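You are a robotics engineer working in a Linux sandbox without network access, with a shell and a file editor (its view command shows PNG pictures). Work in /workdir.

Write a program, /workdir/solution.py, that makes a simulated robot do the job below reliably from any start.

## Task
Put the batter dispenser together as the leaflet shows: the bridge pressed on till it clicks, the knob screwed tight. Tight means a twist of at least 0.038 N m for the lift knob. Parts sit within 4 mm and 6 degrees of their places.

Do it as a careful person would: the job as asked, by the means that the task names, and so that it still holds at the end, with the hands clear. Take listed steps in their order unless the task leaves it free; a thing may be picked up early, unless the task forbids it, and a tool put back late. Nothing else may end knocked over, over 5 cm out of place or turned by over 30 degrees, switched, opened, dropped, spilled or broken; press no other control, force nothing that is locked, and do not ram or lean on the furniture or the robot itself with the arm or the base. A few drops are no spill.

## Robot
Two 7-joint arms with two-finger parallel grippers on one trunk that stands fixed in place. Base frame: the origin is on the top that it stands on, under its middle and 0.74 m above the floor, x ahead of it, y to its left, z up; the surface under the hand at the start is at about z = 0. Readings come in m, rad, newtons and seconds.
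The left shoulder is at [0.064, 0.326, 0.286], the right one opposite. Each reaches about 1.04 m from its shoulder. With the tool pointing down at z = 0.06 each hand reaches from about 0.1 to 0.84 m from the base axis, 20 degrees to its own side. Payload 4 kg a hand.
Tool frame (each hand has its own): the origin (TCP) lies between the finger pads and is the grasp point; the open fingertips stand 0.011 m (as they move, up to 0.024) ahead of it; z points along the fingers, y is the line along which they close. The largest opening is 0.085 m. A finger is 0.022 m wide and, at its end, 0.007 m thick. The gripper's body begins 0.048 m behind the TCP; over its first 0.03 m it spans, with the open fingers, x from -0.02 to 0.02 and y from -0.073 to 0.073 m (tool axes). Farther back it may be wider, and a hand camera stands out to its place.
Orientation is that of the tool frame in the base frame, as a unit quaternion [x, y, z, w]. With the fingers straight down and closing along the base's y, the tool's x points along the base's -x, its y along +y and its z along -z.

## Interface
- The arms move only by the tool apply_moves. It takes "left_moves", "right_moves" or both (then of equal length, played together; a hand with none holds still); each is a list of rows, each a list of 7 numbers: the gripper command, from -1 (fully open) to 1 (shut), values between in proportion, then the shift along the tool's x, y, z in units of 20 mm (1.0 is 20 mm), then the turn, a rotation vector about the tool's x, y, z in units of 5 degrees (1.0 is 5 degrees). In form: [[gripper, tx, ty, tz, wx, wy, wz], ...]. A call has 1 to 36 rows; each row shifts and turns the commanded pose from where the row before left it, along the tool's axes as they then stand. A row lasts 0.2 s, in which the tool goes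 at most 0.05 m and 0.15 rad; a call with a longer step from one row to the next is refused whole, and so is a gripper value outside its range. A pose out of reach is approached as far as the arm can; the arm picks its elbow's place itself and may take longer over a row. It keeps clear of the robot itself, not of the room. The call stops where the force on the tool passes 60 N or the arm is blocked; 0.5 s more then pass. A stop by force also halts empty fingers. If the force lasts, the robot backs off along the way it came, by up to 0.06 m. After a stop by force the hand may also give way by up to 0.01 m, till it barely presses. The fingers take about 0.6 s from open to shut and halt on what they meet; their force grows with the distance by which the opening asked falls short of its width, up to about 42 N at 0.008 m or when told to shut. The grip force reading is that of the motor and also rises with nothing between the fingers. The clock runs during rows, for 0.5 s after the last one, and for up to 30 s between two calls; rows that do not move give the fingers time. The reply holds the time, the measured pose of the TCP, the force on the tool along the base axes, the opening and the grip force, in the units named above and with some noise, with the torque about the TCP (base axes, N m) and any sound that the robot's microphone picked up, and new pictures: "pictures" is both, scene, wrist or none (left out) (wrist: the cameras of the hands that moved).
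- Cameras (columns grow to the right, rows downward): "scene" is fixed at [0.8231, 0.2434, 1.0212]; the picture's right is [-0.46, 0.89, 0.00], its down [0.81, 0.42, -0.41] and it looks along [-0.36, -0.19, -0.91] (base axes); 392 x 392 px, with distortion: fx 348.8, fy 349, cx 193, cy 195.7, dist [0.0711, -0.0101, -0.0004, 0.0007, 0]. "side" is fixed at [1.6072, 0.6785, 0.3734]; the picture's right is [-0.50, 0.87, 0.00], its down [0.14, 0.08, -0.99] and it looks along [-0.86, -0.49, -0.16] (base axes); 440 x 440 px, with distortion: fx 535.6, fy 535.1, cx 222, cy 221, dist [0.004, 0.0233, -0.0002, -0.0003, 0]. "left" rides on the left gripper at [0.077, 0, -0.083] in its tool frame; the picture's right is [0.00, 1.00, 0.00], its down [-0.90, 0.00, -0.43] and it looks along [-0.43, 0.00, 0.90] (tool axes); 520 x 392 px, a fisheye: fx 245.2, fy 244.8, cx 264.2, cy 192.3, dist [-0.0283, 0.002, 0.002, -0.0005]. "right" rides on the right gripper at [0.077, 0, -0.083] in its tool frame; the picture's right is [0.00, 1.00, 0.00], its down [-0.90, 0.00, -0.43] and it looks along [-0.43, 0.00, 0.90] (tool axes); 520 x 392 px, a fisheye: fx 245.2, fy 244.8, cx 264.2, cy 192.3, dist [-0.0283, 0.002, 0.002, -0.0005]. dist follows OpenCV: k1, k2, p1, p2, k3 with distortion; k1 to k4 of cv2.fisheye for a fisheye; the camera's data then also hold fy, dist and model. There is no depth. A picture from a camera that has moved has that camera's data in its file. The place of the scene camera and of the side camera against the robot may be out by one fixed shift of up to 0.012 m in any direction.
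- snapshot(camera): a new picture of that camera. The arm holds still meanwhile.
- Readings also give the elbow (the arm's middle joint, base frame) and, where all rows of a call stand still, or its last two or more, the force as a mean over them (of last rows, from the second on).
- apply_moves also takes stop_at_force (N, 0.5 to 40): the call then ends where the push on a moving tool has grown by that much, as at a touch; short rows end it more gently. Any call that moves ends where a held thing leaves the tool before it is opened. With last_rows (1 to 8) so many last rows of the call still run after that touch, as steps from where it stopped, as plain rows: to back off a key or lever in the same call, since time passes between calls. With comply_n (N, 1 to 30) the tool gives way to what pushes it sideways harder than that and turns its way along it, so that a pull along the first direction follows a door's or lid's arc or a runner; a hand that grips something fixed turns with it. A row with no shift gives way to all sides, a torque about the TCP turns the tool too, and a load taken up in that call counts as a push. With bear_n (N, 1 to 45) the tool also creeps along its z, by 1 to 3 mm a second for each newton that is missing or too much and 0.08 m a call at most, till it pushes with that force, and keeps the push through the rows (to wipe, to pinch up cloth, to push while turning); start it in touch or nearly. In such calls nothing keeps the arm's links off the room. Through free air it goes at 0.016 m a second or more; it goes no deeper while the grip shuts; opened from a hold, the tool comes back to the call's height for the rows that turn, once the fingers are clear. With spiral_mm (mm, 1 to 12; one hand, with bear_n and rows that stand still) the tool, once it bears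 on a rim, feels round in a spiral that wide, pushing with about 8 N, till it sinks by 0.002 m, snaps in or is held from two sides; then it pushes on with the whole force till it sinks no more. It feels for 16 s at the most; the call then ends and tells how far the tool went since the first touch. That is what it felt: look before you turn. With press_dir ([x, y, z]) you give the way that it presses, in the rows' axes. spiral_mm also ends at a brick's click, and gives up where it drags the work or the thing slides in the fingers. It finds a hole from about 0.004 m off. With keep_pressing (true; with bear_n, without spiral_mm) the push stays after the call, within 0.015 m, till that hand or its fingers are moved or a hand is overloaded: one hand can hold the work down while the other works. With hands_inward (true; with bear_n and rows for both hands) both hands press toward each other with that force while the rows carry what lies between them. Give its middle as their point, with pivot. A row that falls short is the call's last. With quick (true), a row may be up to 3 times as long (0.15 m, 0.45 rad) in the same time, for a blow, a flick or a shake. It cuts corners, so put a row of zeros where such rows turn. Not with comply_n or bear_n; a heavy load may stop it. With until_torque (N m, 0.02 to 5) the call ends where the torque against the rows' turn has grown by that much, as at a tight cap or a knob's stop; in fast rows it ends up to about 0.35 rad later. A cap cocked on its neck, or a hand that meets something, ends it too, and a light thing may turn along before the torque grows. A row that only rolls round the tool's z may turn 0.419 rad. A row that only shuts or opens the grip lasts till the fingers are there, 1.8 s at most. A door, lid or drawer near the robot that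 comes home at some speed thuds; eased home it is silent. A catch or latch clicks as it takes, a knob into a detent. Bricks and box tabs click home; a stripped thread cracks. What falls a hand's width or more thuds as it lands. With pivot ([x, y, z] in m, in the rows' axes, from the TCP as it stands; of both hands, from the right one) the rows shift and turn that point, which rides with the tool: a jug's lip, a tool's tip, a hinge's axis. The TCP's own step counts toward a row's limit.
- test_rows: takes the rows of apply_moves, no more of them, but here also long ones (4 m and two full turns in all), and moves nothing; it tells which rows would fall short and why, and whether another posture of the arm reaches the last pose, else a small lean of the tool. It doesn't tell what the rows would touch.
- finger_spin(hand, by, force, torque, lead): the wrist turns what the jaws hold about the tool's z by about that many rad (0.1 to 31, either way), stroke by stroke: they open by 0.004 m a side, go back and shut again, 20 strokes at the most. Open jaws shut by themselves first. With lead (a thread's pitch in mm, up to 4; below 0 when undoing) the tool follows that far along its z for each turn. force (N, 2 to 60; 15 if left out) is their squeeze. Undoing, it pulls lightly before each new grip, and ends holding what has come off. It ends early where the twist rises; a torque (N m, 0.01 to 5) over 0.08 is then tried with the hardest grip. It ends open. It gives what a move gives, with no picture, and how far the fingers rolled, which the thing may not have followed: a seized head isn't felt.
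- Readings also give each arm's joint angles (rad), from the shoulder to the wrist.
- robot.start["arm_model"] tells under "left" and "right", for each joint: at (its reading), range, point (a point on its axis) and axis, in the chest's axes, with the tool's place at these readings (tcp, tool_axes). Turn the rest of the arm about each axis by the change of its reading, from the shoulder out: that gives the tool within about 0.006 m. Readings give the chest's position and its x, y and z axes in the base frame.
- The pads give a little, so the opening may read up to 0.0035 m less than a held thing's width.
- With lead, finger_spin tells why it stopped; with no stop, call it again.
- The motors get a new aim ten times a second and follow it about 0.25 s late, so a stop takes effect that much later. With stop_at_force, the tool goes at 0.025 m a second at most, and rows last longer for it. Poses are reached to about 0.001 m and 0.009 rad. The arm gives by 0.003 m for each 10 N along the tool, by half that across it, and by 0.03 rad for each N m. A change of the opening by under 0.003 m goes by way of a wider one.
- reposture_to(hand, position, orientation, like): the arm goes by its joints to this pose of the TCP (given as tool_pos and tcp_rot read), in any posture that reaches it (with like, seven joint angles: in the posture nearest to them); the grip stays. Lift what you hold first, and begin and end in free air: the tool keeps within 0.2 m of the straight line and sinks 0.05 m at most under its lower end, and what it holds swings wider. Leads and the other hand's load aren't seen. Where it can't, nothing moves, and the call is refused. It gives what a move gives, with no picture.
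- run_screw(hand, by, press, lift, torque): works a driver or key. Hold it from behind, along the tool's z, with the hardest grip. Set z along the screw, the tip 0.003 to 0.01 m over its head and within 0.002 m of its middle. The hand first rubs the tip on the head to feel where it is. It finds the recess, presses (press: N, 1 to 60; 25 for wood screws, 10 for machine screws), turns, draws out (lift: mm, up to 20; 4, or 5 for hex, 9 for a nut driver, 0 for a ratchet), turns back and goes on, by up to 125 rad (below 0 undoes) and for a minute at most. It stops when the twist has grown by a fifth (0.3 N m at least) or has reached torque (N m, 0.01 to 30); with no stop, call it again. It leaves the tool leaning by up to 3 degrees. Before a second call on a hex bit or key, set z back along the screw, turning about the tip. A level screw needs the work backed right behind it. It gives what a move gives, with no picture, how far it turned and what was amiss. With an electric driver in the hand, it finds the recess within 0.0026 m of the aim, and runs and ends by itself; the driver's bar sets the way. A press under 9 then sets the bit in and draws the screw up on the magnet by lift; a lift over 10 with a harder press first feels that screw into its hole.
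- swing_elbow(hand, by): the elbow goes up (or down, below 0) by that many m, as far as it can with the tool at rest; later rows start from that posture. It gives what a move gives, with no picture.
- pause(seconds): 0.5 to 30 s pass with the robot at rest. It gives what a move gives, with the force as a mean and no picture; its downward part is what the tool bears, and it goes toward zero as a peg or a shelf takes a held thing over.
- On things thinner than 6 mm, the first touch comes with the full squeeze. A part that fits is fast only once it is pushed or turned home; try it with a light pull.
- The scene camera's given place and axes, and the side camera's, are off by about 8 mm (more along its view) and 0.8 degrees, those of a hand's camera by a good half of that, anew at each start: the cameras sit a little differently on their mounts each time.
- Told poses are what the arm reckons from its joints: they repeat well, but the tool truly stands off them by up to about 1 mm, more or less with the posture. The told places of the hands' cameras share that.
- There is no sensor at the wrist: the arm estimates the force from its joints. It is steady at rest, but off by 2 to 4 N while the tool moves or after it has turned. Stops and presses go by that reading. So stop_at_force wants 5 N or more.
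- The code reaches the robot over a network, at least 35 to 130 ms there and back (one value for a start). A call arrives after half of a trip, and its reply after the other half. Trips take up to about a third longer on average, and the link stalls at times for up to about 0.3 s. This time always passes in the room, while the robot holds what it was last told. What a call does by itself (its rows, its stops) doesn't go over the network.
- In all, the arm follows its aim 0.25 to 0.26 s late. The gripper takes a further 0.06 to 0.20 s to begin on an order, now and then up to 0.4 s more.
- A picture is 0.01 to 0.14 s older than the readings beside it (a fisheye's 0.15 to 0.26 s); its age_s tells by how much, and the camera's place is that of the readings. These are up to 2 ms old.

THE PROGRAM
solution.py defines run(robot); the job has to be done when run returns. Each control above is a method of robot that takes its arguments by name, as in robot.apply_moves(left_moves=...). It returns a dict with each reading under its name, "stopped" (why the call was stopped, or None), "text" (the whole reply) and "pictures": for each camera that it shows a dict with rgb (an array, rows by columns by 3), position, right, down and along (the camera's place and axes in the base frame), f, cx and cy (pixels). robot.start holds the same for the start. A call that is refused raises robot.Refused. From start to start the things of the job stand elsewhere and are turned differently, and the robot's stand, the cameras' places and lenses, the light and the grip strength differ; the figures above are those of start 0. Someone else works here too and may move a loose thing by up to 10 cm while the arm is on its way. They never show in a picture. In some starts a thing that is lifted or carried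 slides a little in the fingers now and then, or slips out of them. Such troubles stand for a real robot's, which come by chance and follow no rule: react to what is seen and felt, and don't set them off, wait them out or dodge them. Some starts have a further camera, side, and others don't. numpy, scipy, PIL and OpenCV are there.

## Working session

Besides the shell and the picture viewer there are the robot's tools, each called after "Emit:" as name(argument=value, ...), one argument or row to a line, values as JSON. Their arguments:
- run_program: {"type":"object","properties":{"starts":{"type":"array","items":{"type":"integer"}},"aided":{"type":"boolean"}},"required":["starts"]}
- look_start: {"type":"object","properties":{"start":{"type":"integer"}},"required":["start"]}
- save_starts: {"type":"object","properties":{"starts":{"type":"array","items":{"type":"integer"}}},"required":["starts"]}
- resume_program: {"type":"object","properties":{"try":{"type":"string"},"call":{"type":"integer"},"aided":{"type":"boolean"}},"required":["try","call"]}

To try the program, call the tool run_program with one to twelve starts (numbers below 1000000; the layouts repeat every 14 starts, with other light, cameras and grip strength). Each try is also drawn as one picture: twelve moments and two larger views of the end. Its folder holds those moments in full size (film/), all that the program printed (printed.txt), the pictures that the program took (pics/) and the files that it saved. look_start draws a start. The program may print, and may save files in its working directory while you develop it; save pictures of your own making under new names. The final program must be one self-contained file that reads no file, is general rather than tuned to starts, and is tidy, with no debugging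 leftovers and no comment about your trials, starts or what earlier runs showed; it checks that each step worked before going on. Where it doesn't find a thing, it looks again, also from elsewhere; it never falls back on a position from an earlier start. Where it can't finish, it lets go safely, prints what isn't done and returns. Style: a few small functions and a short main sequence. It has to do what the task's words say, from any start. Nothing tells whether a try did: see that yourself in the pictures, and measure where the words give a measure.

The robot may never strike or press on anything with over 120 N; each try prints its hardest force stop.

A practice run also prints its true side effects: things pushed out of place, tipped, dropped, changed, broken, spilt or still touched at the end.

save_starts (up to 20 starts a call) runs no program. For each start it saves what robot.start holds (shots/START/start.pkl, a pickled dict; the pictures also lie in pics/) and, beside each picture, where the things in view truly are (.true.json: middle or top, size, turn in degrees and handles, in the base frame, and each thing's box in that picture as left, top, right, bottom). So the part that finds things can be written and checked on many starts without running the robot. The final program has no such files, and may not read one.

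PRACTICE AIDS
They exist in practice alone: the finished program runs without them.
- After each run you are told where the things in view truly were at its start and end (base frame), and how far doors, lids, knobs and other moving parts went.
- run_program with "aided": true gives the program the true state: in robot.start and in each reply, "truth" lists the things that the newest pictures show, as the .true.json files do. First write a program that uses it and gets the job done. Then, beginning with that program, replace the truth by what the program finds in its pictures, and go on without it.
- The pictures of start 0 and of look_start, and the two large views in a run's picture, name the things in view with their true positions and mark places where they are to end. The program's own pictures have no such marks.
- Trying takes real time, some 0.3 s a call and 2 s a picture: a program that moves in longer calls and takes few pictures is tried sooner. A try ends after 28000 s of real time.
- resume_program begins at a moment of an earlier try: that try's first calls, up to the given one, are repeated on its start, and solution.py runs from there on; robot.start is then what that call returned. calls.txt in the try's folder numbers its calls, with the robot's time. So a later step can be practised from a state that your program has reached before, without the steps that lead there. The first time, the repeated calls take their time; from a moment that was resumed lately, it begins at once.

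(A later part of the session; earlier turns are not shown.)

```bash
cd /workdir/dev; wc -l p1.py p2.py p3.py tail.py; cat build.sh; cat p1.py
```

```text
  469 p1.py
  202 p2.py
  798 p3.py
  103 tail.py
 1572 total
cd /workdir/dev && cat p1.py p2.py p3.py tail.py > ../solution.py && echo "RESUME = ${1:-None}; ${2:-pass}" >> ../solution.py && python -B -c "import ast;ast.parse(open('../solution.py').read())"
"""Puts the batter dispenser together, guided by the two hand cameras."""
import re
from contextlib import suppress
from dataclasses import dataclass, field
from itertools import product

import cv2
import numpy as np
from numpy.linalg import inv, norm
from scipy.spatial import Delaunay, cKDTree
from scipy.spatial.distance import cdist
from scipy.spatial.transform import Rotation

X, Y, Z = np.eye(3)
ROUND = np.arange(24) * np.pi / 12
RANDOM = np.random.default_rng(0)
AWKWARD, HOPELESS = 100, 300  # costs of a grip that is to be avoided, and of one that is never tried


class Trouble(Exception):
    """A step did not work out, and may be tried again."""


class Failure(Exception):
    """The job cannot go on."""


# ---------------------------------------------------------------- geometry

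def pose(position=(0, 0, 0), rotation=(0, 0, 0)):
    T = np.eye(4)
    T[:3, :3] = Rotation.from_rotvec(rotation).as_matrix()
    T[:3, 3] = position
    return T


def turn(T):
    return Rotation.from_matrix(T[:3, :3]).as_rotvec()


def spin(angle):
    c, s = np.cos(angle), np.sin(angle)
    return np.array([[c, -s, 0, 0], [s, c, 0, 0], [0, 0, 1, 0], [0, 0, 0, 1]])


def pitch(angle):
    c, s = np.cos(angle), np.sin(angle)
    return np.array([[c, 0, s, 0], [0, 1, 0, 0], [-s, 0, c, 0], [0, 0, 0, 1]])


def lifted(T, height):
    return pose(Z * height) @ T


def backed(T, distance):
    return T @ pose(-Z * distance)


def carry(T, points):
    return points @ T[:3, :3].T + T[:3, 3]


def between(start, end, steps):
    way = inv(start) @ end
    return [start @ pose(way[:3, 3] * f, turn(way) * f) for f in np.linspace(0, 1, steps + 1)]


def heading(T):
    return np.arctan2(T[1, 0] - T[0, 1], T[0, 0] + T[1, 1])


def lean(T):
    return np.arccos(np.clip(T[2, 2], -1, 1))


def unit(v):
    return v / (norm(v, axis=-1, keepdims=True) + 1e-12)


def tool(position, yaw, tilt=0.0):
    """Fingers down with the camera toward yaw; tilt swings them toward the camera's side."""
    return pose(position, Z * yaw) @ np.diag([1, -1, -1, 1]) @ pitch(tilt)


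def pads(position, yaw, tilt=0.0):
    """The tool pose that has the middle of the finger pads at this position."""
    return tool(position, yaw, tilt) @ pose(-0.012 * Z)


def overhang(tilt):
    """How far the fingers reach down below the middle of their pads."""
    return 0.012 * np.cos(tilt) + 0.011 * abs(np.sin(tilt))


def lying(height, degrees):
    return pose(Z * height) @ pitch(np.radians(degrees))


# ------------------------------------------------------------------- parts
# An edge is sampled as rows of: point, direction, and the normals of its two faces.

def line(p, q, first, second, step=0.006):
    p, q = np.array(p, float), np.array(q, float)
    n = max(3, int(norm(q - p) / step))
    points = p + np.outer((np.arange(n) + 1) / (n + 1), q - p)
    return np.stack(np.broadcast_arrays(points, unit(q - p), first, second), 1)


def circle(radius, z, side=1, face=1):
    n = int(np.clip(radius * 1600, 20, 56))
    a = np.arange(n) * 2 * np.pi / n
    out = np.c_[np.cos(a), np.sin(a), np.zeros(n)]
    return np.stack(np.broadcast_arrays(out * radius + Z * z, np.cross(Z, out), out * side, Z * face), 1)


def frame(hx, hy, z, y=0.0, side=1, face=1):
    half, middle = np.array([hx, hy, 0]), np.array([0, y, z])
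    return np.concatenate([line(middle + (out - np.cross(Z, out)) * half, middle + (out + np.cross(Z, out)) * half,
                                out * side, Z * face, min(0.006, max(hx, hy) / 4.6)) for out in (X, Y, -X, -Y)])


def box(hx, hy, low, high, y=0.0):
    corners = [line([i * hx, y + j * hy, low], [i * hx, y + j * hy, high], i * X, j * Y)
               for i in (-1, 1) for j in (-1, 1) if high - low > 0.015]
    return np.concatenate([frame(hx, hy, high, y), frame(hx, hy, low, y, face=-1), *corners])


def flanks(eye, radius, low, high, flare=0.0):
    """The two outline edges of an upright cylinder or cone as seen from eye."""
    toward, cosine = unit(eye * [1, 1, 0]), (radius + flare * (eye[2] - low)) / np.hypot(*eye[:2])
    outs = [spin(s * np.arccos(np.clip(cosine, -1, 1)))[:3, :3] @ toward for s in (-1, 1)]
    facing = toward * (abs(cosine) < 1 or not flare)
    return np.concatenate([line(out * radius + Z * low, out * (radius + flare * (high - low)) + Z * high, facing, facing, 0.003)
                           for out in outs])


@dataclass(eq=False, repr=False)
class Part:
    """A thing's shape and handling, in its own frame: origin under its axis, z up."""
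    name: str
    lines: list
    tubes: list = field(default_factory=list)   # radius, low, high, and for a cone how much it widens
    wall: tuple = ()                            # heights and radii along the wall of a vessel
    potted: bool = False                        # whether it may stand in something that hides its sides
    thin: bool = False                          # whether it hides no more of the table than its edges do
    rests: tuple = (lying(0, 0),)               # the ways it can lie on the table, most upright first
    aliases: tuple = ()                         # other poses that have much the same outline
    leans: tuple = ()                           # angles at which it may catch when it falls onto its seat
    pivot: float = 0.0                          # height of the point that it then tips about
    spins: object = (0.0,)                      # turns that leave it looking the same
    grips: list = field(default_factory=list)   # y, lowest fingertip height, yaw of the hand
    tilts: tuple = (0, 15, 30, 45)
    pinches: tuple = ()                         # points at which it is taken once it has tipped over
    width: float = 0.0
    pull: float = 0.02                          # how far it must rise to come free where it lies
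    seat: float = 0.0                           # height of its foot in the finished dispenser

    @property
    def round(self):
        return len(self.spins) > 2

    def edges(self, eye=(0.3, 0, 0.3), upright=False):
        return np.concatenate(self.lines + [flanks(np.array(eye), *tube) for tube in self.tubes if not (upright and self.potted)])

    def shows(self, edges, eye):
        """Which of the edge samples can be seen from eye."""
        points, sight = edges[:, 0], unit(eye - edges[:, 0])
        shown = np.einsum("nij,nj->ni", edges[:, 2:], sight).max(1) > 0.03
        if self.wall:
            x, y, z = (points + sight * np.arange(0, 0.13, 0.002)[:, None, None]).T
            inside = np.hypot(x, y) < np.interp(z, *self.wall)
            return shown & ~(np.diff(inside) & (z[:, 1:] > 0) & (z[:, 1:] < self.wall[0][-1])).any(1)
        for radius, low, _ in self.tubes:
            crossing = points + sight * ((low - points[:, 2]) / np.maximum(sight[:, 2], 1e-3))[:, None]
            shown &= (points[:, 2] >= low) | (np.hypot(*crossing.T[:2]) >= radius)
        return shown

    def hides(self, T, grid):
        """Which points of a level grid the part hides from above."""
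        points = carry(T, self.edges()[:, 0])[:, :2]
        if self.thin:
            return cKDTree(points).query(grid[..., :2], distance_upper_bound=0.01)[0] < 0.0035
        return Delaunay(np.r_[points, [T[:2, 3]]]).find_simplex(grid[..., :2]) >= 0

    def alike(self, T):
        return [T @ spin(angle) for angle in self.spins]

    def nearest(self, T, other):
        """Of the poses that look like T, the one that is least turned from the other."""
        return min(self.alike(T), key=lambda U: norm(turn(inv(other) @ U)))

    def holds(self, T):
        """Tool poses, in its own frame, by which the part can be taken where it stands or lies."""
        if lean(T) > 0.7:
            return self.pinched(T)
        return [pads([0, y, low + overhang(t)], yaw, t) for y, low, yaw in self.grips for t in np.radians(self.tilts)]

    def pinched(self, T):
        """The holds from above at its pinch points."""
        rest = pitch(lean(T)) if self.round else spin(-np.arctan2(T[1, 0], T[0, 0])) @ pose(rotation=turn(T))
        floor = max(carry(rest, self.edges()[:, 0])[:, 2].min(), -T[2, 3])
        return [inv(rest) @ pads([x, y, max(z, floor + 0.001 + overhang(t))], yaw, t) for x, y, z in carry(rest, np.array(self.pinches))
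                for yaw in (0, np.pi) for t in np.radians((-35, -20, 0, 20, 45, 55))]


POST = 0.080
STAND = Part("stand",
             [box(0.070, 0.085, 0.001, 0.010, 0.015), circle(0.0309, 0.016), circle(0.0253, 0.016, -1),
              box(0.0117, 0.0117, 0.012, 0.140, POST), frame(0.0052, 0.0052, 0.1785, POST)],
             aliases=tuple(pose(Y * 0.015, Z * angle) @ pose(Y * -0.015) for angle in ROUND[6::6]))
BLOCK = Part("block", [box(0.0649, 0.0298, 0, 0.026)], aliases=(spin(np.pi),))
POT = Part("pot", [circle(0.050, 0.020), circle(0.050, 0.075)])
CUP = Part("cup", [circle(0.0247, 0.030), circle(0.0247, 0, face=-1), circle(0.0238, 0.001, -1)], [(0.0247, 0, 0.030)],
           wall=((0, 0.030), (0.0243, 0.0243)), rests=(lying(0, 0), lying(0.0247, 90), lying(0.030, 180)),
           spins=ROUND, grips=[(0, 0.008, 0)], pinches=[(0, 0, 0.019)], width=0.050, seat=0.012)
HOOP = Part("hoop",
            [circle(0.059, 0.010), circle(0.051, 0.010, -1), circle(0.059, 0.002, face=-1), circle(0.051, 0.002, -1, -1),
             box(0.014, 0.014, 0, 0.034, POST), frame(0.0074, 0.0074, 0.034, POST, -1), frame(0.0074, 0.0074, 0, POST, 0, -1)],
            thin=True, rests=(lying(0, 0), pose(Z * 0.021, X * np.radians(169))), aliases=tuple(map(spin, (-0.4, -0.2, 0.2, 0.4))),
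            grips=[(POST, 0.011, yaw) for yaw in ROUND[::6]], pinches=[(0, -0.055, 0.006)], width=0.028, seat=0.140)
HOPPER = Part("hopper", [circle(0.051, 0.120), circle(0.049, 0.120, -1), circle(0.0576, 0.097),
                         circle(0.013, 0.0205), circle(0.0055, 0.0205, -1)],
              [(0.0064, 0, 0.014), (0.012, 0.018, 0.082, 0.58)], wall=((0.016, 0.018, 0.085, 0.120), (0.005, 0.0118, 0.050, 0.050)),
              potted=True, rests=(lying(0, 0), lying(0.008, 63)), aliases=tuple(map(pose, 0.025 * np.array([X, Y, -X, -Y]))),
              leans=(0.35, 0.7, 1.05, 1.4, 1.75, 2.1), pivot=0.09,
              spins=ROUND, grips=[(-0.050, 0.102, 0), (0.050, 0.102, 0)], tilts=(0, 15, 30, 45, 55),
              pinches=[(0, -0.050, 0.117), (0, 0.050, 0.117)], width=0.005, pull=0.11, seat=0.053)
ROD = Part("rod", [circle(0.002, 0.176), circle(0.008, 0.078), circle(0.011, 0.019)],
           [(0.003, 0.038, 0.075), (0.003, 0.080, 0.175)],
           thin=True, rests=(lying(0.012, 93),), leans=(0.2, 0.4, 0.6),
           aliases=tuple(lying(0, -93) @ pose(X * (shift + 0.176 * flip), Z * np.pi * flip) @ lying(0, 93)
                         for shift in (-0.04, -0.02, 0, 0.02, 0.04) for flip in (0, 1)),
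           spins=ROUND, grips=[(0, 0.130, 0)], pinches=[(0, 0, 0.145)], width=0.006, pull=0.04, seat=0.057)
SPRING = Part("spring", [circle(0.006, 0.037), circle(0.006, 0, face=-1)], [(0.006, 0, 0.037)],
              rests=(lying(0, 0), lying(0.006, 90)),
              spins=ROUND, grips=[(0, 0.022, 0)], pinches=[(0, 0, 0.026)], width=0.012, pull=0.04, seat=0.135)
BRIDGE = Part("bridge",
              [frame(0.0557, 0.009, 0.016), circle(0.011, 0.027), circle(0.0033, 0.027, -1),
               *(line([-0.05, y, 0.010], [0.05, y, 0.010], np.sign(y) * Y, -Z) for y in (-0.009, 0.009)), circle(0.0033, 0.010, 0, -1),
               *(line([x, -0.009, 0], [x, 0.009, 0], -Z, -Z, 0.003) for x in (-0.0557, -0.0517, 0.0517, 0.0557))],
              [(0.011, 0.016, 0.027)], rests=(lying(0, 0), pose(Z * 0.0105, X * np.pi / 2), lying(0.027, 180)), spins=(0, np.pi),
              grips=[(0, 0.006, 0), (0, 0.0175, np.pi / 2)], pinches=[(-0.033, 0, 0.013), (0.033, 0, 0.013)], width=0.021, seat=0.164)
KNOB = Part("knob", [circle(0.012, 0.028), circle(0.0147, 0.0244), circle(0.0147, 0.013, face=-1), circle(0.009, 0, face=-1)],
            [(0.0147, 0.013, 0.0244)], rests=(lying(0, 0), lying(0.0147, 90), lying(0.028, 180)),
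            spins=ROUND, grips=[(0, 0.010, 0)], pinches=[(0, 0, 0.019)], width=0.030, seat=0.231)
TIP = Part("rod's tip", [circle(0.0021, 0.176)], [(0.003, 0.138, 0.175)])
ORDER = (CUP, HOOP, HOPPER, ROD, SPRING, BRIDGE, KNOB)
ON_BLOCK = {KNOB: (0.042, 0, 0.026), SPRING: (0, 0, 0.026), ROD: (-0.042, 0, 0.008)}


# ------------------------------------------------------------------- robot

def beads(p, q, radius):
    """Spheres in a row, as x, y, z and radius."""
    n = int(norm(np.subtract(q, p)) / (0.8 * radius)) + 2
    return np.c_[np.linspace(p, q, n), np.full(n, radius)]


def gripper(opening):
    """Spheres that fill the hand, in the tool frame."""
    y = opening / 2 + 0.003
    return np.concatenate([
        *(beads([0, s * y, 0.013], [0, s * (y + 0.008), -0.025], 0.011) for s in (-1, 1)),
        beads([0, -0.045 - y / 6, -0.048], [0, 0.045 + y / 6, -0.048], 0.020), beads([0, -0.050, -0.080], [0, 0.050, -0.080], 0.022),
        beads([0, 0, -0.130], [0, 0, -0.310], 0.048), beads([0.085, 0, -0.100], [0.050, 0, -0.120], 0.025),
        beads([-0.045, 0, -0.100], [-0.040, 0, -0.110], 0.025), beads([0.060, -0.030, -0.150], [0.060, 0.030, -0.150], 0.018)])


COLUMNS = (0, 0, 0.07), (0.06, 0.33, 0.3), (0.06, -0.33, 0.3)  # the tops of the robot's three feet
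TRUNK = np.concatenate([box(0.105, 0.026, 0.090, 0.120)[:, 0] - 0.015 * X, line([0.02, 0, 0.12], [-0.13, 0, 0.74], X, X)[:, 0],
                        *(circle(0.055, z)[::2, 0] + [x, y, 0] for x, y, top in COLUMNS for z in np.arange(0, top, 0.03))])
UPPER_ARM, FOREARM, WRIST = 0.4208, 0.3143, 0.3095
JOINT_ENDS = np.array([3.0, 2.15, 3.0, 2.48, 3.0, 2.0, 3.0])


def joint_triple(T, like, weight):
    """The turns about z, y and z that give T: of the two sets, the one whose (weighted) rolls are nearer to like."""
    return min(([np.arctan2(s * T[1, 2], s * T[0, 2]), s * lean(T), np.arctan2(s * T[2, 1], -s * T[2, 0])] for s in (1, -1)),
               key=lambda q: abs(q - like) @ [weight, 0, 1])


class Hand:
    def __init__(self, robot, name, clicks):
        self.robot, self.name, self.reply, self.clicks = robot, name, robot.start, clicks
        self.side = 1 if name == "left" else -1
        self.shoulder = np.array([0.06, 0.33 * self.side, 0.2857])
        self.signs = np.array([-self.side, 1, self.side, 1, self.side, 1, self.side])
        self.other = None
        self.room = 0.345             # how far to its side no wall can be in the arm's way
        self.depth = 0.55             # and how far ahead
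        self.command = -1.0
        self.mount = np.zeros(6)      # how the camera truly sits against its told place
        self.parked = False
        self.load = self.hold = None  # the part in the fingers, and the tool's pose in that part's frame
        self.span = 0.0               # the opening at the last grip

    def call(self, control, **arguments):
        """Gives the robot an order for this hand; tells why it was stopped, if it was."""
        self.reply = getattr(self.robot, control)(**arguments)
        self.clicks += re.findall("snap|pop", str(self.reply.get("heard")))
        if self.load and (self.read("grip_width") < 0.45 * self.span or "left the tool" in self.reply["text"]):
            part, self.load = self.load, None
            raise Trouble(f"the {part.name} slipped out")
        if "on something outside" in self.reply["text"]:
            raise Trouble(f"the {self.name} arm met something")
        return self.reply["stopped"]

    def read(self, key):
        return np.array(self.reply[f"{self.name}_{key}"])

    @property
    def pose(self):
        return pose(self.read("tool_pos"), Rotation.from_quat(self.read("tcp_rot")).as_rotvec())

    def posture(self, T, like=np.zeros(7)):
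        """Joint angles for a tool pose with the elbow up; for a level tool, as high as the room at its side allows."""
        w = T[:3, 3] - WRIST * T[:3, 2] - self.shoulder
        bend = np.arccos(np.clip((w @ w - UPPER_ARM ** 2 - FOREARM ** 2) / (2 * UPPER_ARM * FOREARM), -1, 1))
        along = spin(np.arctan2(w[1], w[0])) @ pitch(np.arctan2(np.hypot(*w[:2]), w[2]))
        rise = pitch(-np.arctan2(FOREARM * np.sin(bend), UPPER_ARM + FOREARM * np.cos(bend)))
        for swivel in np.arange(0, 0.85, 0.05):
            upper = along @ spin(self.side * swivel) @ rise
            if T[2, 2] < -0.5 or self.side * (self.shoulder[1] + UPPER_ARM * upper[1, 2]) < self.room:
                break
        wrist, like = inv(upper @ pitch(bend)) @ T @ spin(np.pi), like * self.signs
        return self.signs * [*joint_triple(upper, like[:3], 0.5), bend, *joint_triple(wrist, like[4:], 1.5)]

    def frames(self, q):
        """The poses of the elbow, the wrist and the tool at these joint angles."""
        q = q * self.signs
        elbow = pose(self.shoulder) @ spin(q[0]) @ pitch(q[1]) @ spin(q[2]) @ pose(UPPER_ARM * Z)
        wrist = elbow @ pitch(q[3]) @ pose(FOREARM * Z)
        return elbow, wrist, wrist @ spin(q[4]) @ pitch(q[5]) @ spin(q[6] + np.pi) @ pose(WRIST * Z)

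    def limbs(self, q):
        """Points along the arm, from the shoulder to the back of the hand."""
        elbow, wrist, T = self.frames(q)
        joints = np.array([self.shoulder, elbow[:3, 3], wrist[:3, 3], carry(T, -0.15 * Z)])
        return np.linspace(joints[:-1], joints[1:], 8, axis=1).reshape(-1, 3)

    def bulge(self, T):
        """How far the arm sticks out, ahead and sideways, beyond both the hand and the room that is known."""
        farthest = (self.limbs(self.posture(T))[:, :2] * [1, self.side]).max(0)
        return farthest - np.maximum([self.depth, self.room], T[:2, 3] * [1, self.side])

    def strain(self, T):
        """Zero where the arm is at ease, large toward the ends of its joints and where it bulges."""
        q = abs(self.posture(T))
        over = [8 * (q[0] - 1.45), 0.7 - q[3], 2 * (q[3] - 2.25), q[4] - 2.5, 0.45 - q[5], 2 * (q[5] - 1.8),
                2 * (q[6] - 2.7), *(100 * self.bulge(T))]
        return 10 * np.maximum(over, 0).sum() + HOPELESS * (not 0.15 < q[3] < 2.5)

    def within_reach(self, T):
        """The pose, moved level and leaned till it is off the robot, and elbow and wrist are at ease."""
        out = unit((T[:3, 3] - WRIST * T[:3, 2] - self.shoulder) * [1, 1, 0])
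        for _ in range(60):
            _, shoulder, _, elbow, _, wrist, roll = self.posture(T)
            away = min(((T[:3, 3] - point) * [1, 1, 0] for point in (self.other.shoulder, -0.08 * X)), key=norm)
            if norm(away) < 0.18:
                T = pose(0.01 * unit(away)) @ T
            elif not 0.45 < elbow < 2.4 or (shoulder < 0 and self.bulge(T)[1] > 0.005):
                T = pose(out * 0.01 * np.sign(elbow - 1)) @ T
            elif abs(wrist) > 1.96:
                T = T @ spin(-self.side * roll) @ pitch(0.03 * np.sign(wrist)) @ spin(self.side * roll)
            else:
                break
        return T

    def play(self, steps, **options):
        """Runs steps, each a pose relative to the last; tells why they were stopped, if they were."""
        rows = [[self.command, *(T[:3, 3] / 0.02).tolist(), *(np.degrees(turn(T)) / 5).tolist()] for T in steps]
        for i in range(0, len(rows), 36):
            if self.call("apply_moves", **{f"{self.name}_moves": rows[i:i + 36]}, **options):
                break
        return self.reply["stopped"]

    def move(self, T, step=0.03, **options):
        """Goes straight to a pose, in steps of at most this length."""
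        way = inv(self.pose) @ T
        path = between(self.pose, T, int(max(norm(way[:3, 3]) / step, norm(turn(way)) / 0.13)) + 1)
        return self.play([inv(a) @ b for a, b in zip(path, path[1:])], **options)

    def glide(self, T):
        """Goes gently to a pose in stages, raising the elbow whenever the hand's turn has swung it out."""
        for U in between(self.pose, T, int(norm(turn(inv(self.pose) @ T)) / 0.3) + 1)[1:]:
            if self.move(U, stop_at_force=12):
                return self.reply["stopped"]
            tucked = self.posture(U, self.read("joint angles"))
            if self.side * (self.read("elbow")[1] - self.frames(tucked)[0][1, 3]) > 0.02:
                self.hop(np.array([self.read("joint angles"), tucked]), U)

    def settle(self, T):
        """Takes out what is left of the way to a pose."""
        for _ in range(2):
            if norm((self.pose - T)[:3, 3]) > 0.0004:
                self.move(T)

    def grip(self, opening):
        self.command = float(np.clip(1 - 2 * opening / 0.085, -1, 1))
        self.play([pose()])
        self.span = float(self.read("grip_width"))
        return self.span

    def route(self, goal):
        """Postures that lead to the goal, bent so that the arm keeps in the known room, high, and off the robot."""
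        start = self.read("joint angles")
        robot = cKDTree(np.r_[TRUNK[TRUNK[:, 2] > 0.3], self.other.limbs(self.other.read("joint angles"))])

        def excess(q):
            points = np.r_[self.limbs(q)[4:], self.frames(q)[2][None, :3, 3]]
            x, y, z = points.T
            return np.array([x.max() - self.depth, (y * self.side).max() - self.room, -0.15 - x.min(),
                             0.42 + 0.13 * bool(self.load) - z.min(), 0.2 - robot.query(points)[0].min()])

        allowed = np.max([np.zeros(5), excess(start), excess(goal)], 0) + 0.01
        bends = RANDOM.normal(0, 0.4, (150, 7)) * np.linspace(0, 1.5, 150)[:, None]
        along = np.linspace(0, 1, 17)[:, None]
        routes = np.clip(start + along * (goal - start) + bends[:, None] * np.sin(np.pi * along), -JOINT_ENDS, JOINT_ENDS)
        best = np.inf, routes[0]
        for bend, route in zip(bends, routes):
            if 0.02 * norm(bend) < best[0]:
                cost = 0.02 * norm(bend) + np.maximum(np.max([excess(q) for q in route], 0) - allowed, 0).sum()
                best = min(best, (cost, route), key=lambda choice: choice[0])
        return best[1]

    def hop(self, route, T):
        """Follows a route of postures to a pose, in pieces that are near enough to straight."""
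        tips = np.array([self.frames(q)[2][:3, 3] for q in route])
        plain = np.array([self.frames(q)[2][:3, 3] for q in np.linspace(route[0], route[-1], len(route))])
        straight = np.linspace(tips[0], tips[-1], len(route))
        if (abs(route - np.linspace(route[0], route[-1], len(route))).max() < 0.1
                and norm(plain - straight, axis=1).max() < 0.14 and plain[:, 2].min() > straight[:, 2].min() - 0.03):
            with suppress(self.robot.Refused):
                return self.call("reposture_to", hand=self.name, position=T[:3, 3].tolist(), like=route[-1].tolist(),
                                 orientation=Rotation.from_matrix(T[:3, :3]).as_quat().tolist())
        if len(route) == 2:
            return self.move(T)
        half = len(route) // 2
        self.hop(route[:half + 1], self.frames(route[half])[2])
        return self.hop(route[half:], T)

    def swing(self, T, onward=None):
        """Goes by the joints to a pose in free air, in a posture that suits the onward pose."""
        self.parked = False
        for _ in range(2):
            self.hop(self.route(self.posture(T, self.posture(T if onward is None else onward))), T)
            if abs(self.pose - T).max() < 0.04:
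                return
        raise Trouble(f"the {self.name} arm found no way")

    def rise(self, height):
        if self.pose[2, 3] < height - 0.01:
            self.move(self.within_reach(lifted(self.pose, height - self.pose[2, 3])))

    def travel(self, T, height=0.32):
        """Goes to a pose over everything that stands on the table."""
        self.rise(height)
        self.swing(self.within_reach(lifted(T, max(0, height - T[2, 3]))), T)
        return self.move(T, stop_at_force=12)

    def park(self):
        if not self.parked:
            self.rise(0.32)
            self.swing(tool([0.44, 0.30 * self.side, 0.88], 0, 1.2))
            self.parked = True

    def look(self):
        self.call("pause", seconds=0.5)
        return View(self, self.robot.snapshot(camera=self.name)["pictures"][self.name])
```

```bash
cd /workdir/dev; cat p2.py; cat tail.py
```

```text
# ------------------------------------------------------------------ vision

def sample(image, pixels, outside=0.0):
    pixels = pixels.astype(np.float32)
    return cv2.remap(image, pixels[..., 0], pixels[..., 1], cv2.INTER_LINEAR, borderValue=(outside,) * 3)


def chroma(image):
    return image / (image.sum(-1, keepdims=True) + 1e-3) - 1 / 3


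class View:
    """One picture of a hand camera, with a mask of the pixels that the hand does not cover."""

    def __init__(self, hand, picture):
        self.hand, self.lens, self.tool = hand, picture, hand.pose
        axes = np.array([picture["right"], picture["down"], picture["along"]]).T
        self.told = pose(picture["position"], Rotation.from_matrix(axes).as_rotvec())
        self.image = cv2.GaussianBlur(picture["rgb"].astype(np.float32), (0, 0), 0.7)
        rows, columns = np.indices(self.image.shape[:2])
        self.clear = np.uint8((np.hypot(columns - picture["cx"], rows - picture["cy"]) < 0.98 * picture["f"]))
        self.clear[:3] = self.clear[-3:] = 0
        self.grain = 2 + 2 * np.median(norm(np.diff(self.image, axis=1), axis=2)[self.clear[:, 1:] > 0])
        y = hand.read("grip_width") / 2
        for side in (-1, 1):
            for corners in ([(y, 0.024), (y + 0.008, 0.024), (y, -0.020), (y + 0.016, -0.020)],
                            [(y, -0.016), (y + 0.022, -0.012), (0.005, -0.055), (0.075, -0.055)],
                            [(0, -0.045), (0.075, -0.055), (0, -0.080), (0.075, -0.080)]):
                points = [(x * (0.012 if z > -0.03 else 0.022), side * v, z) for v, z in corners for x in (-1, 1)]
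                self.clear = self.without(carry(self.tool, np.array(points)), self.clear)
        self.free = self.clear        # less what the hand holds
        self.open = self.clear        # less other things than the one that is sought
        self.known = np.zeros_like(self.clear)  # the edges of those things

    def camera(self, change=np.zeros(6)):
        mount = self.hand.mount + change
        return self.told @ pose(mount[:3], mount[3:])

    def project(self, points, camera=None):
        camera = self.camera() if camera is None else camera
        p = (points - camera[:3, 3]) @ camera[:3, :3]
        angle = np.arctan2(np.hypot(p[..., 0], p[..., 1]), p[..., 2])
        radius = angle * np.polyval([*self.lens["dist"][::-1], 1], angle ** 2)
        return unit(p[..., :2]) * radius[..., None] * [self.lens["f"], self.lens["fy"]] + [self.lens["cx"], self.lens["cy"]]

    def without(self, points, mask):
        """The mask less what a body with these corner points covers."""
        hull = cv2.convexHull(np.int32(self.project(points).round()))
        return cv2.polylines(cv2.fillConvexPoly(mask.copy(), hull, 0), [hull], True, 0, 3)

    def beside(self, part, T, mask):
        """The mask less what a part covers."""
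        points = carry(T, part.edges()[:, 0])
        for piece in cKDTree(points).query_ball_point(points[::2], 0.015) if part.thin else [slice(None)]:
            mask = self.without(points[piece], mask)
        return mask

    def slopes(self, pixels, normals, offsets):
        """How steeply the colour changes across each edge sample, at these offsets from it."""
        spots = pixels[:, None] + offsets[:, None] * normals[:, None]
        step = 0.5 * normals[:, None]
        return norm(sample(self.image, spots + step) - sample(self.image, spots - step), axis=2) / self.grain


def ground(middle, half, step):
    return np.stack(np.meshgrid(*(c + np.arange(-half, half + step / 2, step) for c in middle[:2]), [0.0], indexing="ij"), -1)[:, :, 0]


def top_view(views, grid):
    """For each view: the chroma at the grid's points, and how well the view shows them."""
    colours, weights = [], []
    for view in views:
        pixels, sight = view.project(grid), view.camera()[:3, 3] - grid
        colours.append(chroma(sample(view.image, pixels)))
        weights.append(sample(view.clear, pixels) * np.maximum(sight[..., 2], 0) / norm(sight, axis=-1) ** 2)
    return np.array(colours), np.array(weights)


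def bare_colour(views):
    """The chroma of the table: the commonest tint in front of the robot that is not grey."""
    colours, weights = top_view(views, ground([0.3, 0], 0.25, 0.01))
    tints = colours[(weights > 0) & (norm(colours, axis=-1) > 0.04)]
    return np.median(tints[unit(tints) @ unit(np.median(tints, axis=0)) > 0.9], axis=0)


def cover(views, grid, table):
    """For each view: how unlike the bare table the grid's points look (0 to 1), and the weight of that."""
    colours, weights = top_view(views, grid)
    return np.clip(1.8 - 2.5 * colours @ table / (table @ table), 0, 1), weights


def outlines(part, rest, views, table, middle, half, count):
    """The poses at which the outline of the part, so resting, best matches what covers the table, best first."""
    step = 0.004
    points = carry(rest, part.edges()[:, 0])
    rest = pose(-points.mean(0) * [1, 1, 0] * (lean(rest) > 0)) @ rest
    grid = ground(middle, half + 0.12, step) + Z * np.median(points[:, 2])
    covered, weights = cover(views, grid, table)
    covered *= [sample(view.open, view.project(grid)) for view in views]
    covered = np.float32(((covered * weights).sum(0) + 0.05) / (weights.sum(0) + 0.1))
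    patch = ground([0, 0], 0.152, step)
    yaws = np.arange(0, 2 * np.pi, np.pi / 24 if has_heading(part, rest) else 7)
    scores = []
    for yaw in yaws:
        inside = np.float32(part.hides(spin(yaw) @ rest, patch))
        blurred, wider = (cv2.dilate(inside, cv2.getStructuringElement(cv2.MORPH_ELLIPSE, (n, n)))
                          for n in ((3, 7) if part.thin else (5, 13)))
        around = wider - blurred
        scores.append(cv2.filter2D(covered, -1, inside / inside.sum() - (3 if part.thin else 1) * around / around.sum()))
    best, choice = np.max(scores, 0), np.argmax(scores, 0)
    best[abs(grid - middle)[..., :2].max(-1) > half] = -1
    found = []
    for _ in range(count):
        cell = np.unravel_index(best.argmax(), best.shape)
        found.append((best[cell], pose(grid[cell] * [1, 1, 0], Z * yaws[choice[cell]]) @ rest))
        best[norm(grid - grid[cell], axis=-1) < 0.05] = -1
    return found


def has_heading(part, T):
    """Whether a turn about the vertical changes how the part looks."""
    return not part.round or abs(T[2, 2]) < 0.8


def trace(view, layers, T, spread, mask):
    """The visible edge samples of layered parts at pose T: pixels, normals, and the pixel shift per unknown."""
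    camera, rows = view.camera(), []
    for part, place in layers[::-1]:
        eye = carry(inv(T @ place), camera[:3, 3])
        edges = part.edges(eye, lean(T @ place) < 0.3)
        points = carry(place, edges[:, 0])
        shown = part.shows(edges, eye) & (sample(mask, view.project(carry(T, points))[None])[0] > 0)
        rows.append(np.stack([points, points + 1e-4 * edges[:, 1] @ place[:3, :3].T], 1)[shown])
        mask = view.without(carry(T, points), mask)
    points = np.concatenate(rows)
    pixels, ahead = np.moveaxis(view.project(carry(T, points)), 1, 0)
    normals = unit(ahead - pixels)[:, ::-1] * [1, -1]
    shifts = [view.project(carry(T @ pose(d[:3], d[3:6]), points[:, 0]), view.camera(d[6:])) - pixels
              for d in 1e-3 * np.diag(spread)[spread > 0]]
    return pixels, normals, 1e3 * np.einsum("knj,nj->nk", shifts, normals)


def fit(views, layers, T, spread, carried=False):
    """Moves a pose till the parts' edges lie on those of the pictures.

    spread tells how far off it may be: its shift and turn, then (to calibrate) those of the camera.
    A carried pose is one in the tool frame. Gives the pose and the share of edges that were found.
    """
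    attitude = pose(rotation=turn(T))
    T, layers = pose(T[:3, 3]), [(part, attitude @ place) for part, place in layers]
    spread = np.pad(np.array(spread, float), (0, 12 - len(spread)))
    total, random = np.zeros(np.count_nonzero(spread)), np.random.default_rng(0)
    for stage, reach in enumerate((16, 8, 2.5, 2, 1.5, 1.5)):
        offsets = np.arange(-reach, reach + 0.1, 0.5)
        slopes, shifts, known = [], [], []
        for view in views:
            pixels, normals, shift = trace(view, layers, view.tool @ T if carried else T, spread,
                                           view.clear if carried else view.free)
            if len(pixels):
                slopes.append(view.slopes(pixels, normals, offsets))
                shifts.append(shift)
                known.append(sample(view.known, pixels[None])[0])
        if sum(map(len, slopes)) < 12:
            return T @ attitude, 0.0
        slopes, shifts = np.concatenate(slopes), np.concatenate(shifts)
        if stage < 2:
            step = best_trial(slopes, shifts, total, 0.3 ** stage, random)
        else:
            step, hits = least_squares(slopes, shifts, total, offsets)
        total += step
        change = np.zeros(12)
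        change[spread > 0] = step * spread[spread > 0]
        T = T @ pose(change[:3], change[3:6])
        views[0].hand.mount += change[6:]
    return T @ attitude, hits @ (1 - 0.6 * np.concatenate(known)) / max(len(hits), 20 * len(views[:4]))


def best_trial(slopes, shifts, total, width, random):
    """The step, out of ever narrower random draws, that puts the most edge under the samples."""
    strength = np.float32(slopes ** 2 / (slopes ** 2 + 4))
    best, scatter = np.zeros(len(total)), width * np.eye(len(total))
    for blur in (2.5, 1.5, 1):
        soft = cv2.GaussianBlur(strength, (0, 1), blur)
        trials = best + np.r_[[0 * best], random.normal(size=(1500, len(best))) @ scatter]
        columns = np.clip(2 * trials @ shifts.T + slopes.shape[1] / 2, 0, slopes.shape[1] - 1).astype(int)
        merit = soft[np.arange(len(soft)), columns].mean(1) - 0.004 * ((total + trials) ** 2).sum(1)
        ranked = trials[np.argsort(-merit)]
        best, scatter = ranked[0], np.linalg.cholesky(np.cov(ranked[:60].T) + 1e-6 * np.eye(len(best))).T
    return best


def least_squares(slopes, shifts, total, offsets):
    """The step that draws each sample to its nearest edge, and which samples lie on one."""
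    before, here, after = slopes[:, :-2], slopes[:, 1:-1], slopes[:, 2:]
    places = offsets[1:-1] + 0.25 * (before - after) / np.minimum(before - 2 * here + after, -1e-6)
    weights = ((here >= before) & (here > after)) * np.clip(here - 0.7, 0, 2) / 2 / (1 + (2.5 * places / offsets[-1]) ** 2)
    nearest = np.arange(len(slopes)), weights.argmax(1)
    weight, place = weights[nearest], places[nearest]
    step = np.linalg.solve(shifts.T @ (shifts * weight[:, None]) + np.eye(len(total)), shifts.T @ (weight * place) - total)
    return step, weight > 0.1


# ======== development only ========
import pickle, time, collections
CLOCK = collections.Counter(last=time.time())
np.set_printoptions(precision=4, suppress=True, linewidth=170)
TRACE = []; DROP = []; DROPS = {}; LOG = []; TRUE = {}; TAG = ['']
NAMES = dict(stand='stand', cup='cup', bracket='hoop', hopper='hopper', rod='rod', spring='spring', bridge='bridge', knob='knob', block='block', leaflet='leaflet', pot='pot')
def _truth(r):
    for t in r.get('truth') or []:
        n = NAMES.get(t['name'].split()[-1])
        if n: TRUE[n] = t
def true_pose(n):
    t = TRUE[n]
    return pose([*t['centre'][:2], t['foot_top_z'][0]], Z * np.radians(t['yaw'])) @ pose(Y * dict(stand=-.015, hoop=-.0175).get(n, 0))
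import builtins
_out = open('dev.txt', 'w')
def say(*a): builtins.print(*a, file=_out, flush=True)
class Spy:
    def __init__(s, robot): s._r = robot; s.start = robot.start; s.Refused = robot.Refused; _truth(robot.start); s.last = None; s.n = 0
    def __getattr__(s, k):
        f = getattr(s._r, k)
        def call(**kw):
            t0 = time.time(); CLOCK['cpu'] += t0 - CLOCK['last']
            try: r = f(**kw)
            except s._r.Refused as e:
                say('   REFUSED', k, TAG[0], str(e)[:150], {a: np.round(b, 2) for a, b in kw.items() if a in ('position', 'like')}, s.last[kw.get('hand', 'left') + '_joint angles']); raise
            if k in ('apply_moves', 'reposture_to') and DROP:
                DROP[0] -= 1
                if DROP[0] == 0:
                    key = DROP[1] + '_moves'; DROP.clear(); s.n += 2
                    s._r.apply_moves(**{key: [[-1, 0, 0, 0, 0, 0, 0]]}); r = s._r.apply_moves(**{key: [[1, 0, 0, 0, 0, 0, 0]]}); say('   INJECTED DROP', r[key[:-5] + 'tool_pos'])
            TRACE.append((s.n + 1, k, kw, {a: b for a, b in r.items() if a != 'pictures'}))
            s.n += 1; _truth(r); CLOCK['last'] = time.time(); kind = k + ' ' + ' '.join(a for a in kw if a in ('stop_at_force', 'bear_n')); CLOCK[kind] += time.time() - t0; CLOCK[kind + ' n'] += 1
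            if k == 'snapshot' and kw['camera'] != 'scene':
                LOG.append((TAG[0], kw['camera'], r['pictures'][kw['camera']], {a: b for a, b in s.last.items() if a not in ('pictures', 'text')}, dict(TRUE)))
            elif k != 'snapshot':
                s.last = r
                extra = [l for l in r['text'].split('\n') if not l.startswith(('left_', 'right_', 'chest', 't:', 'left joints', 'right joints', 'stops so far', 'hardest press'))]
                if extra: say('   #%d %.0fs' % (s.n, r['t']), k, TAG[0], ' | '.join(extra)[:230])
            return r
        return call
def _err(T, part):
    n = part.name
    if n not in TRUE: return '?'
    if TRUE[n].get('tilt', 0) > 10:
        return 'ERR%s lean %.0f/%s' % ((1000 * (carry(T, Z * part.edges()[:, 0, 2].max() / 2) - TRUE[n]['centre'])).round(0), np.degrees(lean(T)), TRUE[n]['tilt'])
    U = true_pose(n); a = np.degrees(heading(T) - heading(U)); m = 360 / len(part.spins)
    h = (TRUE[n]['foot_top_z'][1] - TRUE[n]['foot_top_z'][0]) / 2 * (part not in (STAND, HOOP, BLOCK))
    d = 1000 * (carry(T, Z * h) - carry(U, Z * h))
    return 'err(%.1f %.1f %.1f%s) tilt %.1f/%s' % (*d, ' %.1fd' % ((a + m / 2) % m - m / 2) if m > 100 else '', np.degrees(np.arccos(min(1, T[2, 2]))), TRUE[n].get('tilt'))
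def note(tag, part, *a):
    TAG[0] = tag + ' ' + part.name
    if tag == 'plan':
        c = min(a[0], key=lambda c: c[0]); say('\nplan', part.name, c[1].name, 'cost %.1f tilt %.0f' % (c[0], np.degrees(np.arccos(-.99999 * c[2][2, 2]))))
    elif isinstance(a[0], Hand):
        h = a[0]; t = TRUE.get(part.name, {})
        if tag == 'gripped' and DROPS.get(part.name): DROP[:] = [DROPS[part.name].pop(0), h.name]
        say('%s %s #%d %.0fs' % (tag, part.name, SPY[0].n, h.reply['t']), h.name[0], h.read('tool_pos'), 'F', h.read('force'), 'M %.3f' % h.read('wrist_torque')[2], 'w', h.read('grip_width'), h.read('grasp_force'), 'true', t.get('centre'), t.get('foot_top_z'), t.get('yaw'), t.get('tilt'), *(('off', (1000 * (h.pose - a[1])[:3, 3]).round(1)) if len(a) > 1 else ()))
    else:
        say('%s %s #%d v%d' % (tag, part.name, SPY[0].n, len(LOG) - 1), '%.2f' % a[1], _err(a[0], part), *(('d', (1000 * (a[2][:3, 3] - Z * .012)).round(1), np.degrees(turn(a[2])).round(1)) if len(a) > 2 else ()))
        NOTES.append((tag, part.name, len(LOG) - 1, a))
NOTES = []; SPY = []
PARTS = {p.name: p for p in (POT, STAND, BLOCK, CUP, HOOP, HOPPER, ROD, SPRING, BRIDGE, KNOB)}
STATES = {}; STOP = None
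def print(*a): say('PRINT', *a); builtins.print(*a)
_recover = recover; _persevere = persevere; NOW = [None]
def recover(bench):
    say('   truth', TRUE.get(NOW[0])); _recover(bench); say('   truth', TRUE.get(NOW[0]))
def persevere(bench, step, *a):
    name = NOW[0] = a[0].name if a else step.__name__
    STATES[name] = dict(call=SPY[0].n, at={p.name: T for p, T in bench.at.items()}, riders={b.name: {p.name: T for p, T in r.items()} for b, r in bench.riders.items()},
        table=bench.table, clutter=np.array(bench.clutter.data), hands=[(h.mount.copy(), h.parked, h.command, h.room, h.depth) for h in bench.hands], clicks=list(bench.clicks))
    say('== %s from call %d' % (name, SPY[0].n))
    if name == STOP: raise SystemError('dev stop')
    return _persevere(bench, step, *a)
def restore(robot, run_, name):
    st = pickle.load(open('/workdir/runs/%s/states.pkl' % run_, 'rb'))[name]; robot.n = st['call']
    bench = Bench(robot); bench.at = {PARTS[n]: T for n, T in st['at'].items()}; bench.table = st['table']; bench.clutter = cKDTree(np.r_[bench.clutter.data, st['clutter']])
    bench.riders = {PARTS[b]: {PARTS[n]: T for n, T in r.items()} for b, r in st['riders'].items()}
    for h, s in zip(bench.hands, st['hands']): h.mount, h.parked, h.command, h.room, h.depth = (*s, 1.0)[:5]
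    for h in bench.hands: h.parked = h.pose[2, 3] > .8
    bench.clicks += st.get('clicks', ['snap'] * (BRIDGE in bench.riders[STAND]))
    return bench
def resume(robot, run_, name):
    bench = restore(robot, run_, name)
    for part in ORDER[ORDER.index(PARTS[name]):] if name in PARTS else (): persevere(bench, mount, part)
    if name != 'square_up': persevere(bench, screw)
    persevere(bench, square_up)
    for hand in bench.hands: hand.park()
_run = run
def run(robot):
    SPY.append(Spy(robot)); t00 = time.time()
    if 'ANY' in DROPS:
        r = np.random.default_rng(int(robot.start['pictures']['scene']['rgb'].sum())); n = DROPS.pop('ANY')
        for name in r.choice(n[1:], n[0], replace=False): DROPS[str(name)] = [int(r.integers(2, 9))]
        say('drops', DROPS)
    try: resume(SPY[0], *RESUME) if RESUME else _run(SPY[0])
    except Exception as e:
        import traceback; say(traceback.format_exc()[-1200:]); say({n: (t['centre'], t['foot_top_z'], t['yaw'], t.get('tilt')) for n, t in TRUE.items()})
    finally:
        say('END #%d %.0fs cpu %.0f real %.0f' % (SPY[0].n, SPY[0].last['t'], CLOCK['cpu'], time.time() - t00), {k: round(v) for k, v in CLOCK.items() if k != 'last'})
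        for n, o in (('log', LOG), ('notes', NOTES), ('states', STATES), ('trace', TRACE)): pickle.dump(o, open(n + '.pkl', 'wb'))
```

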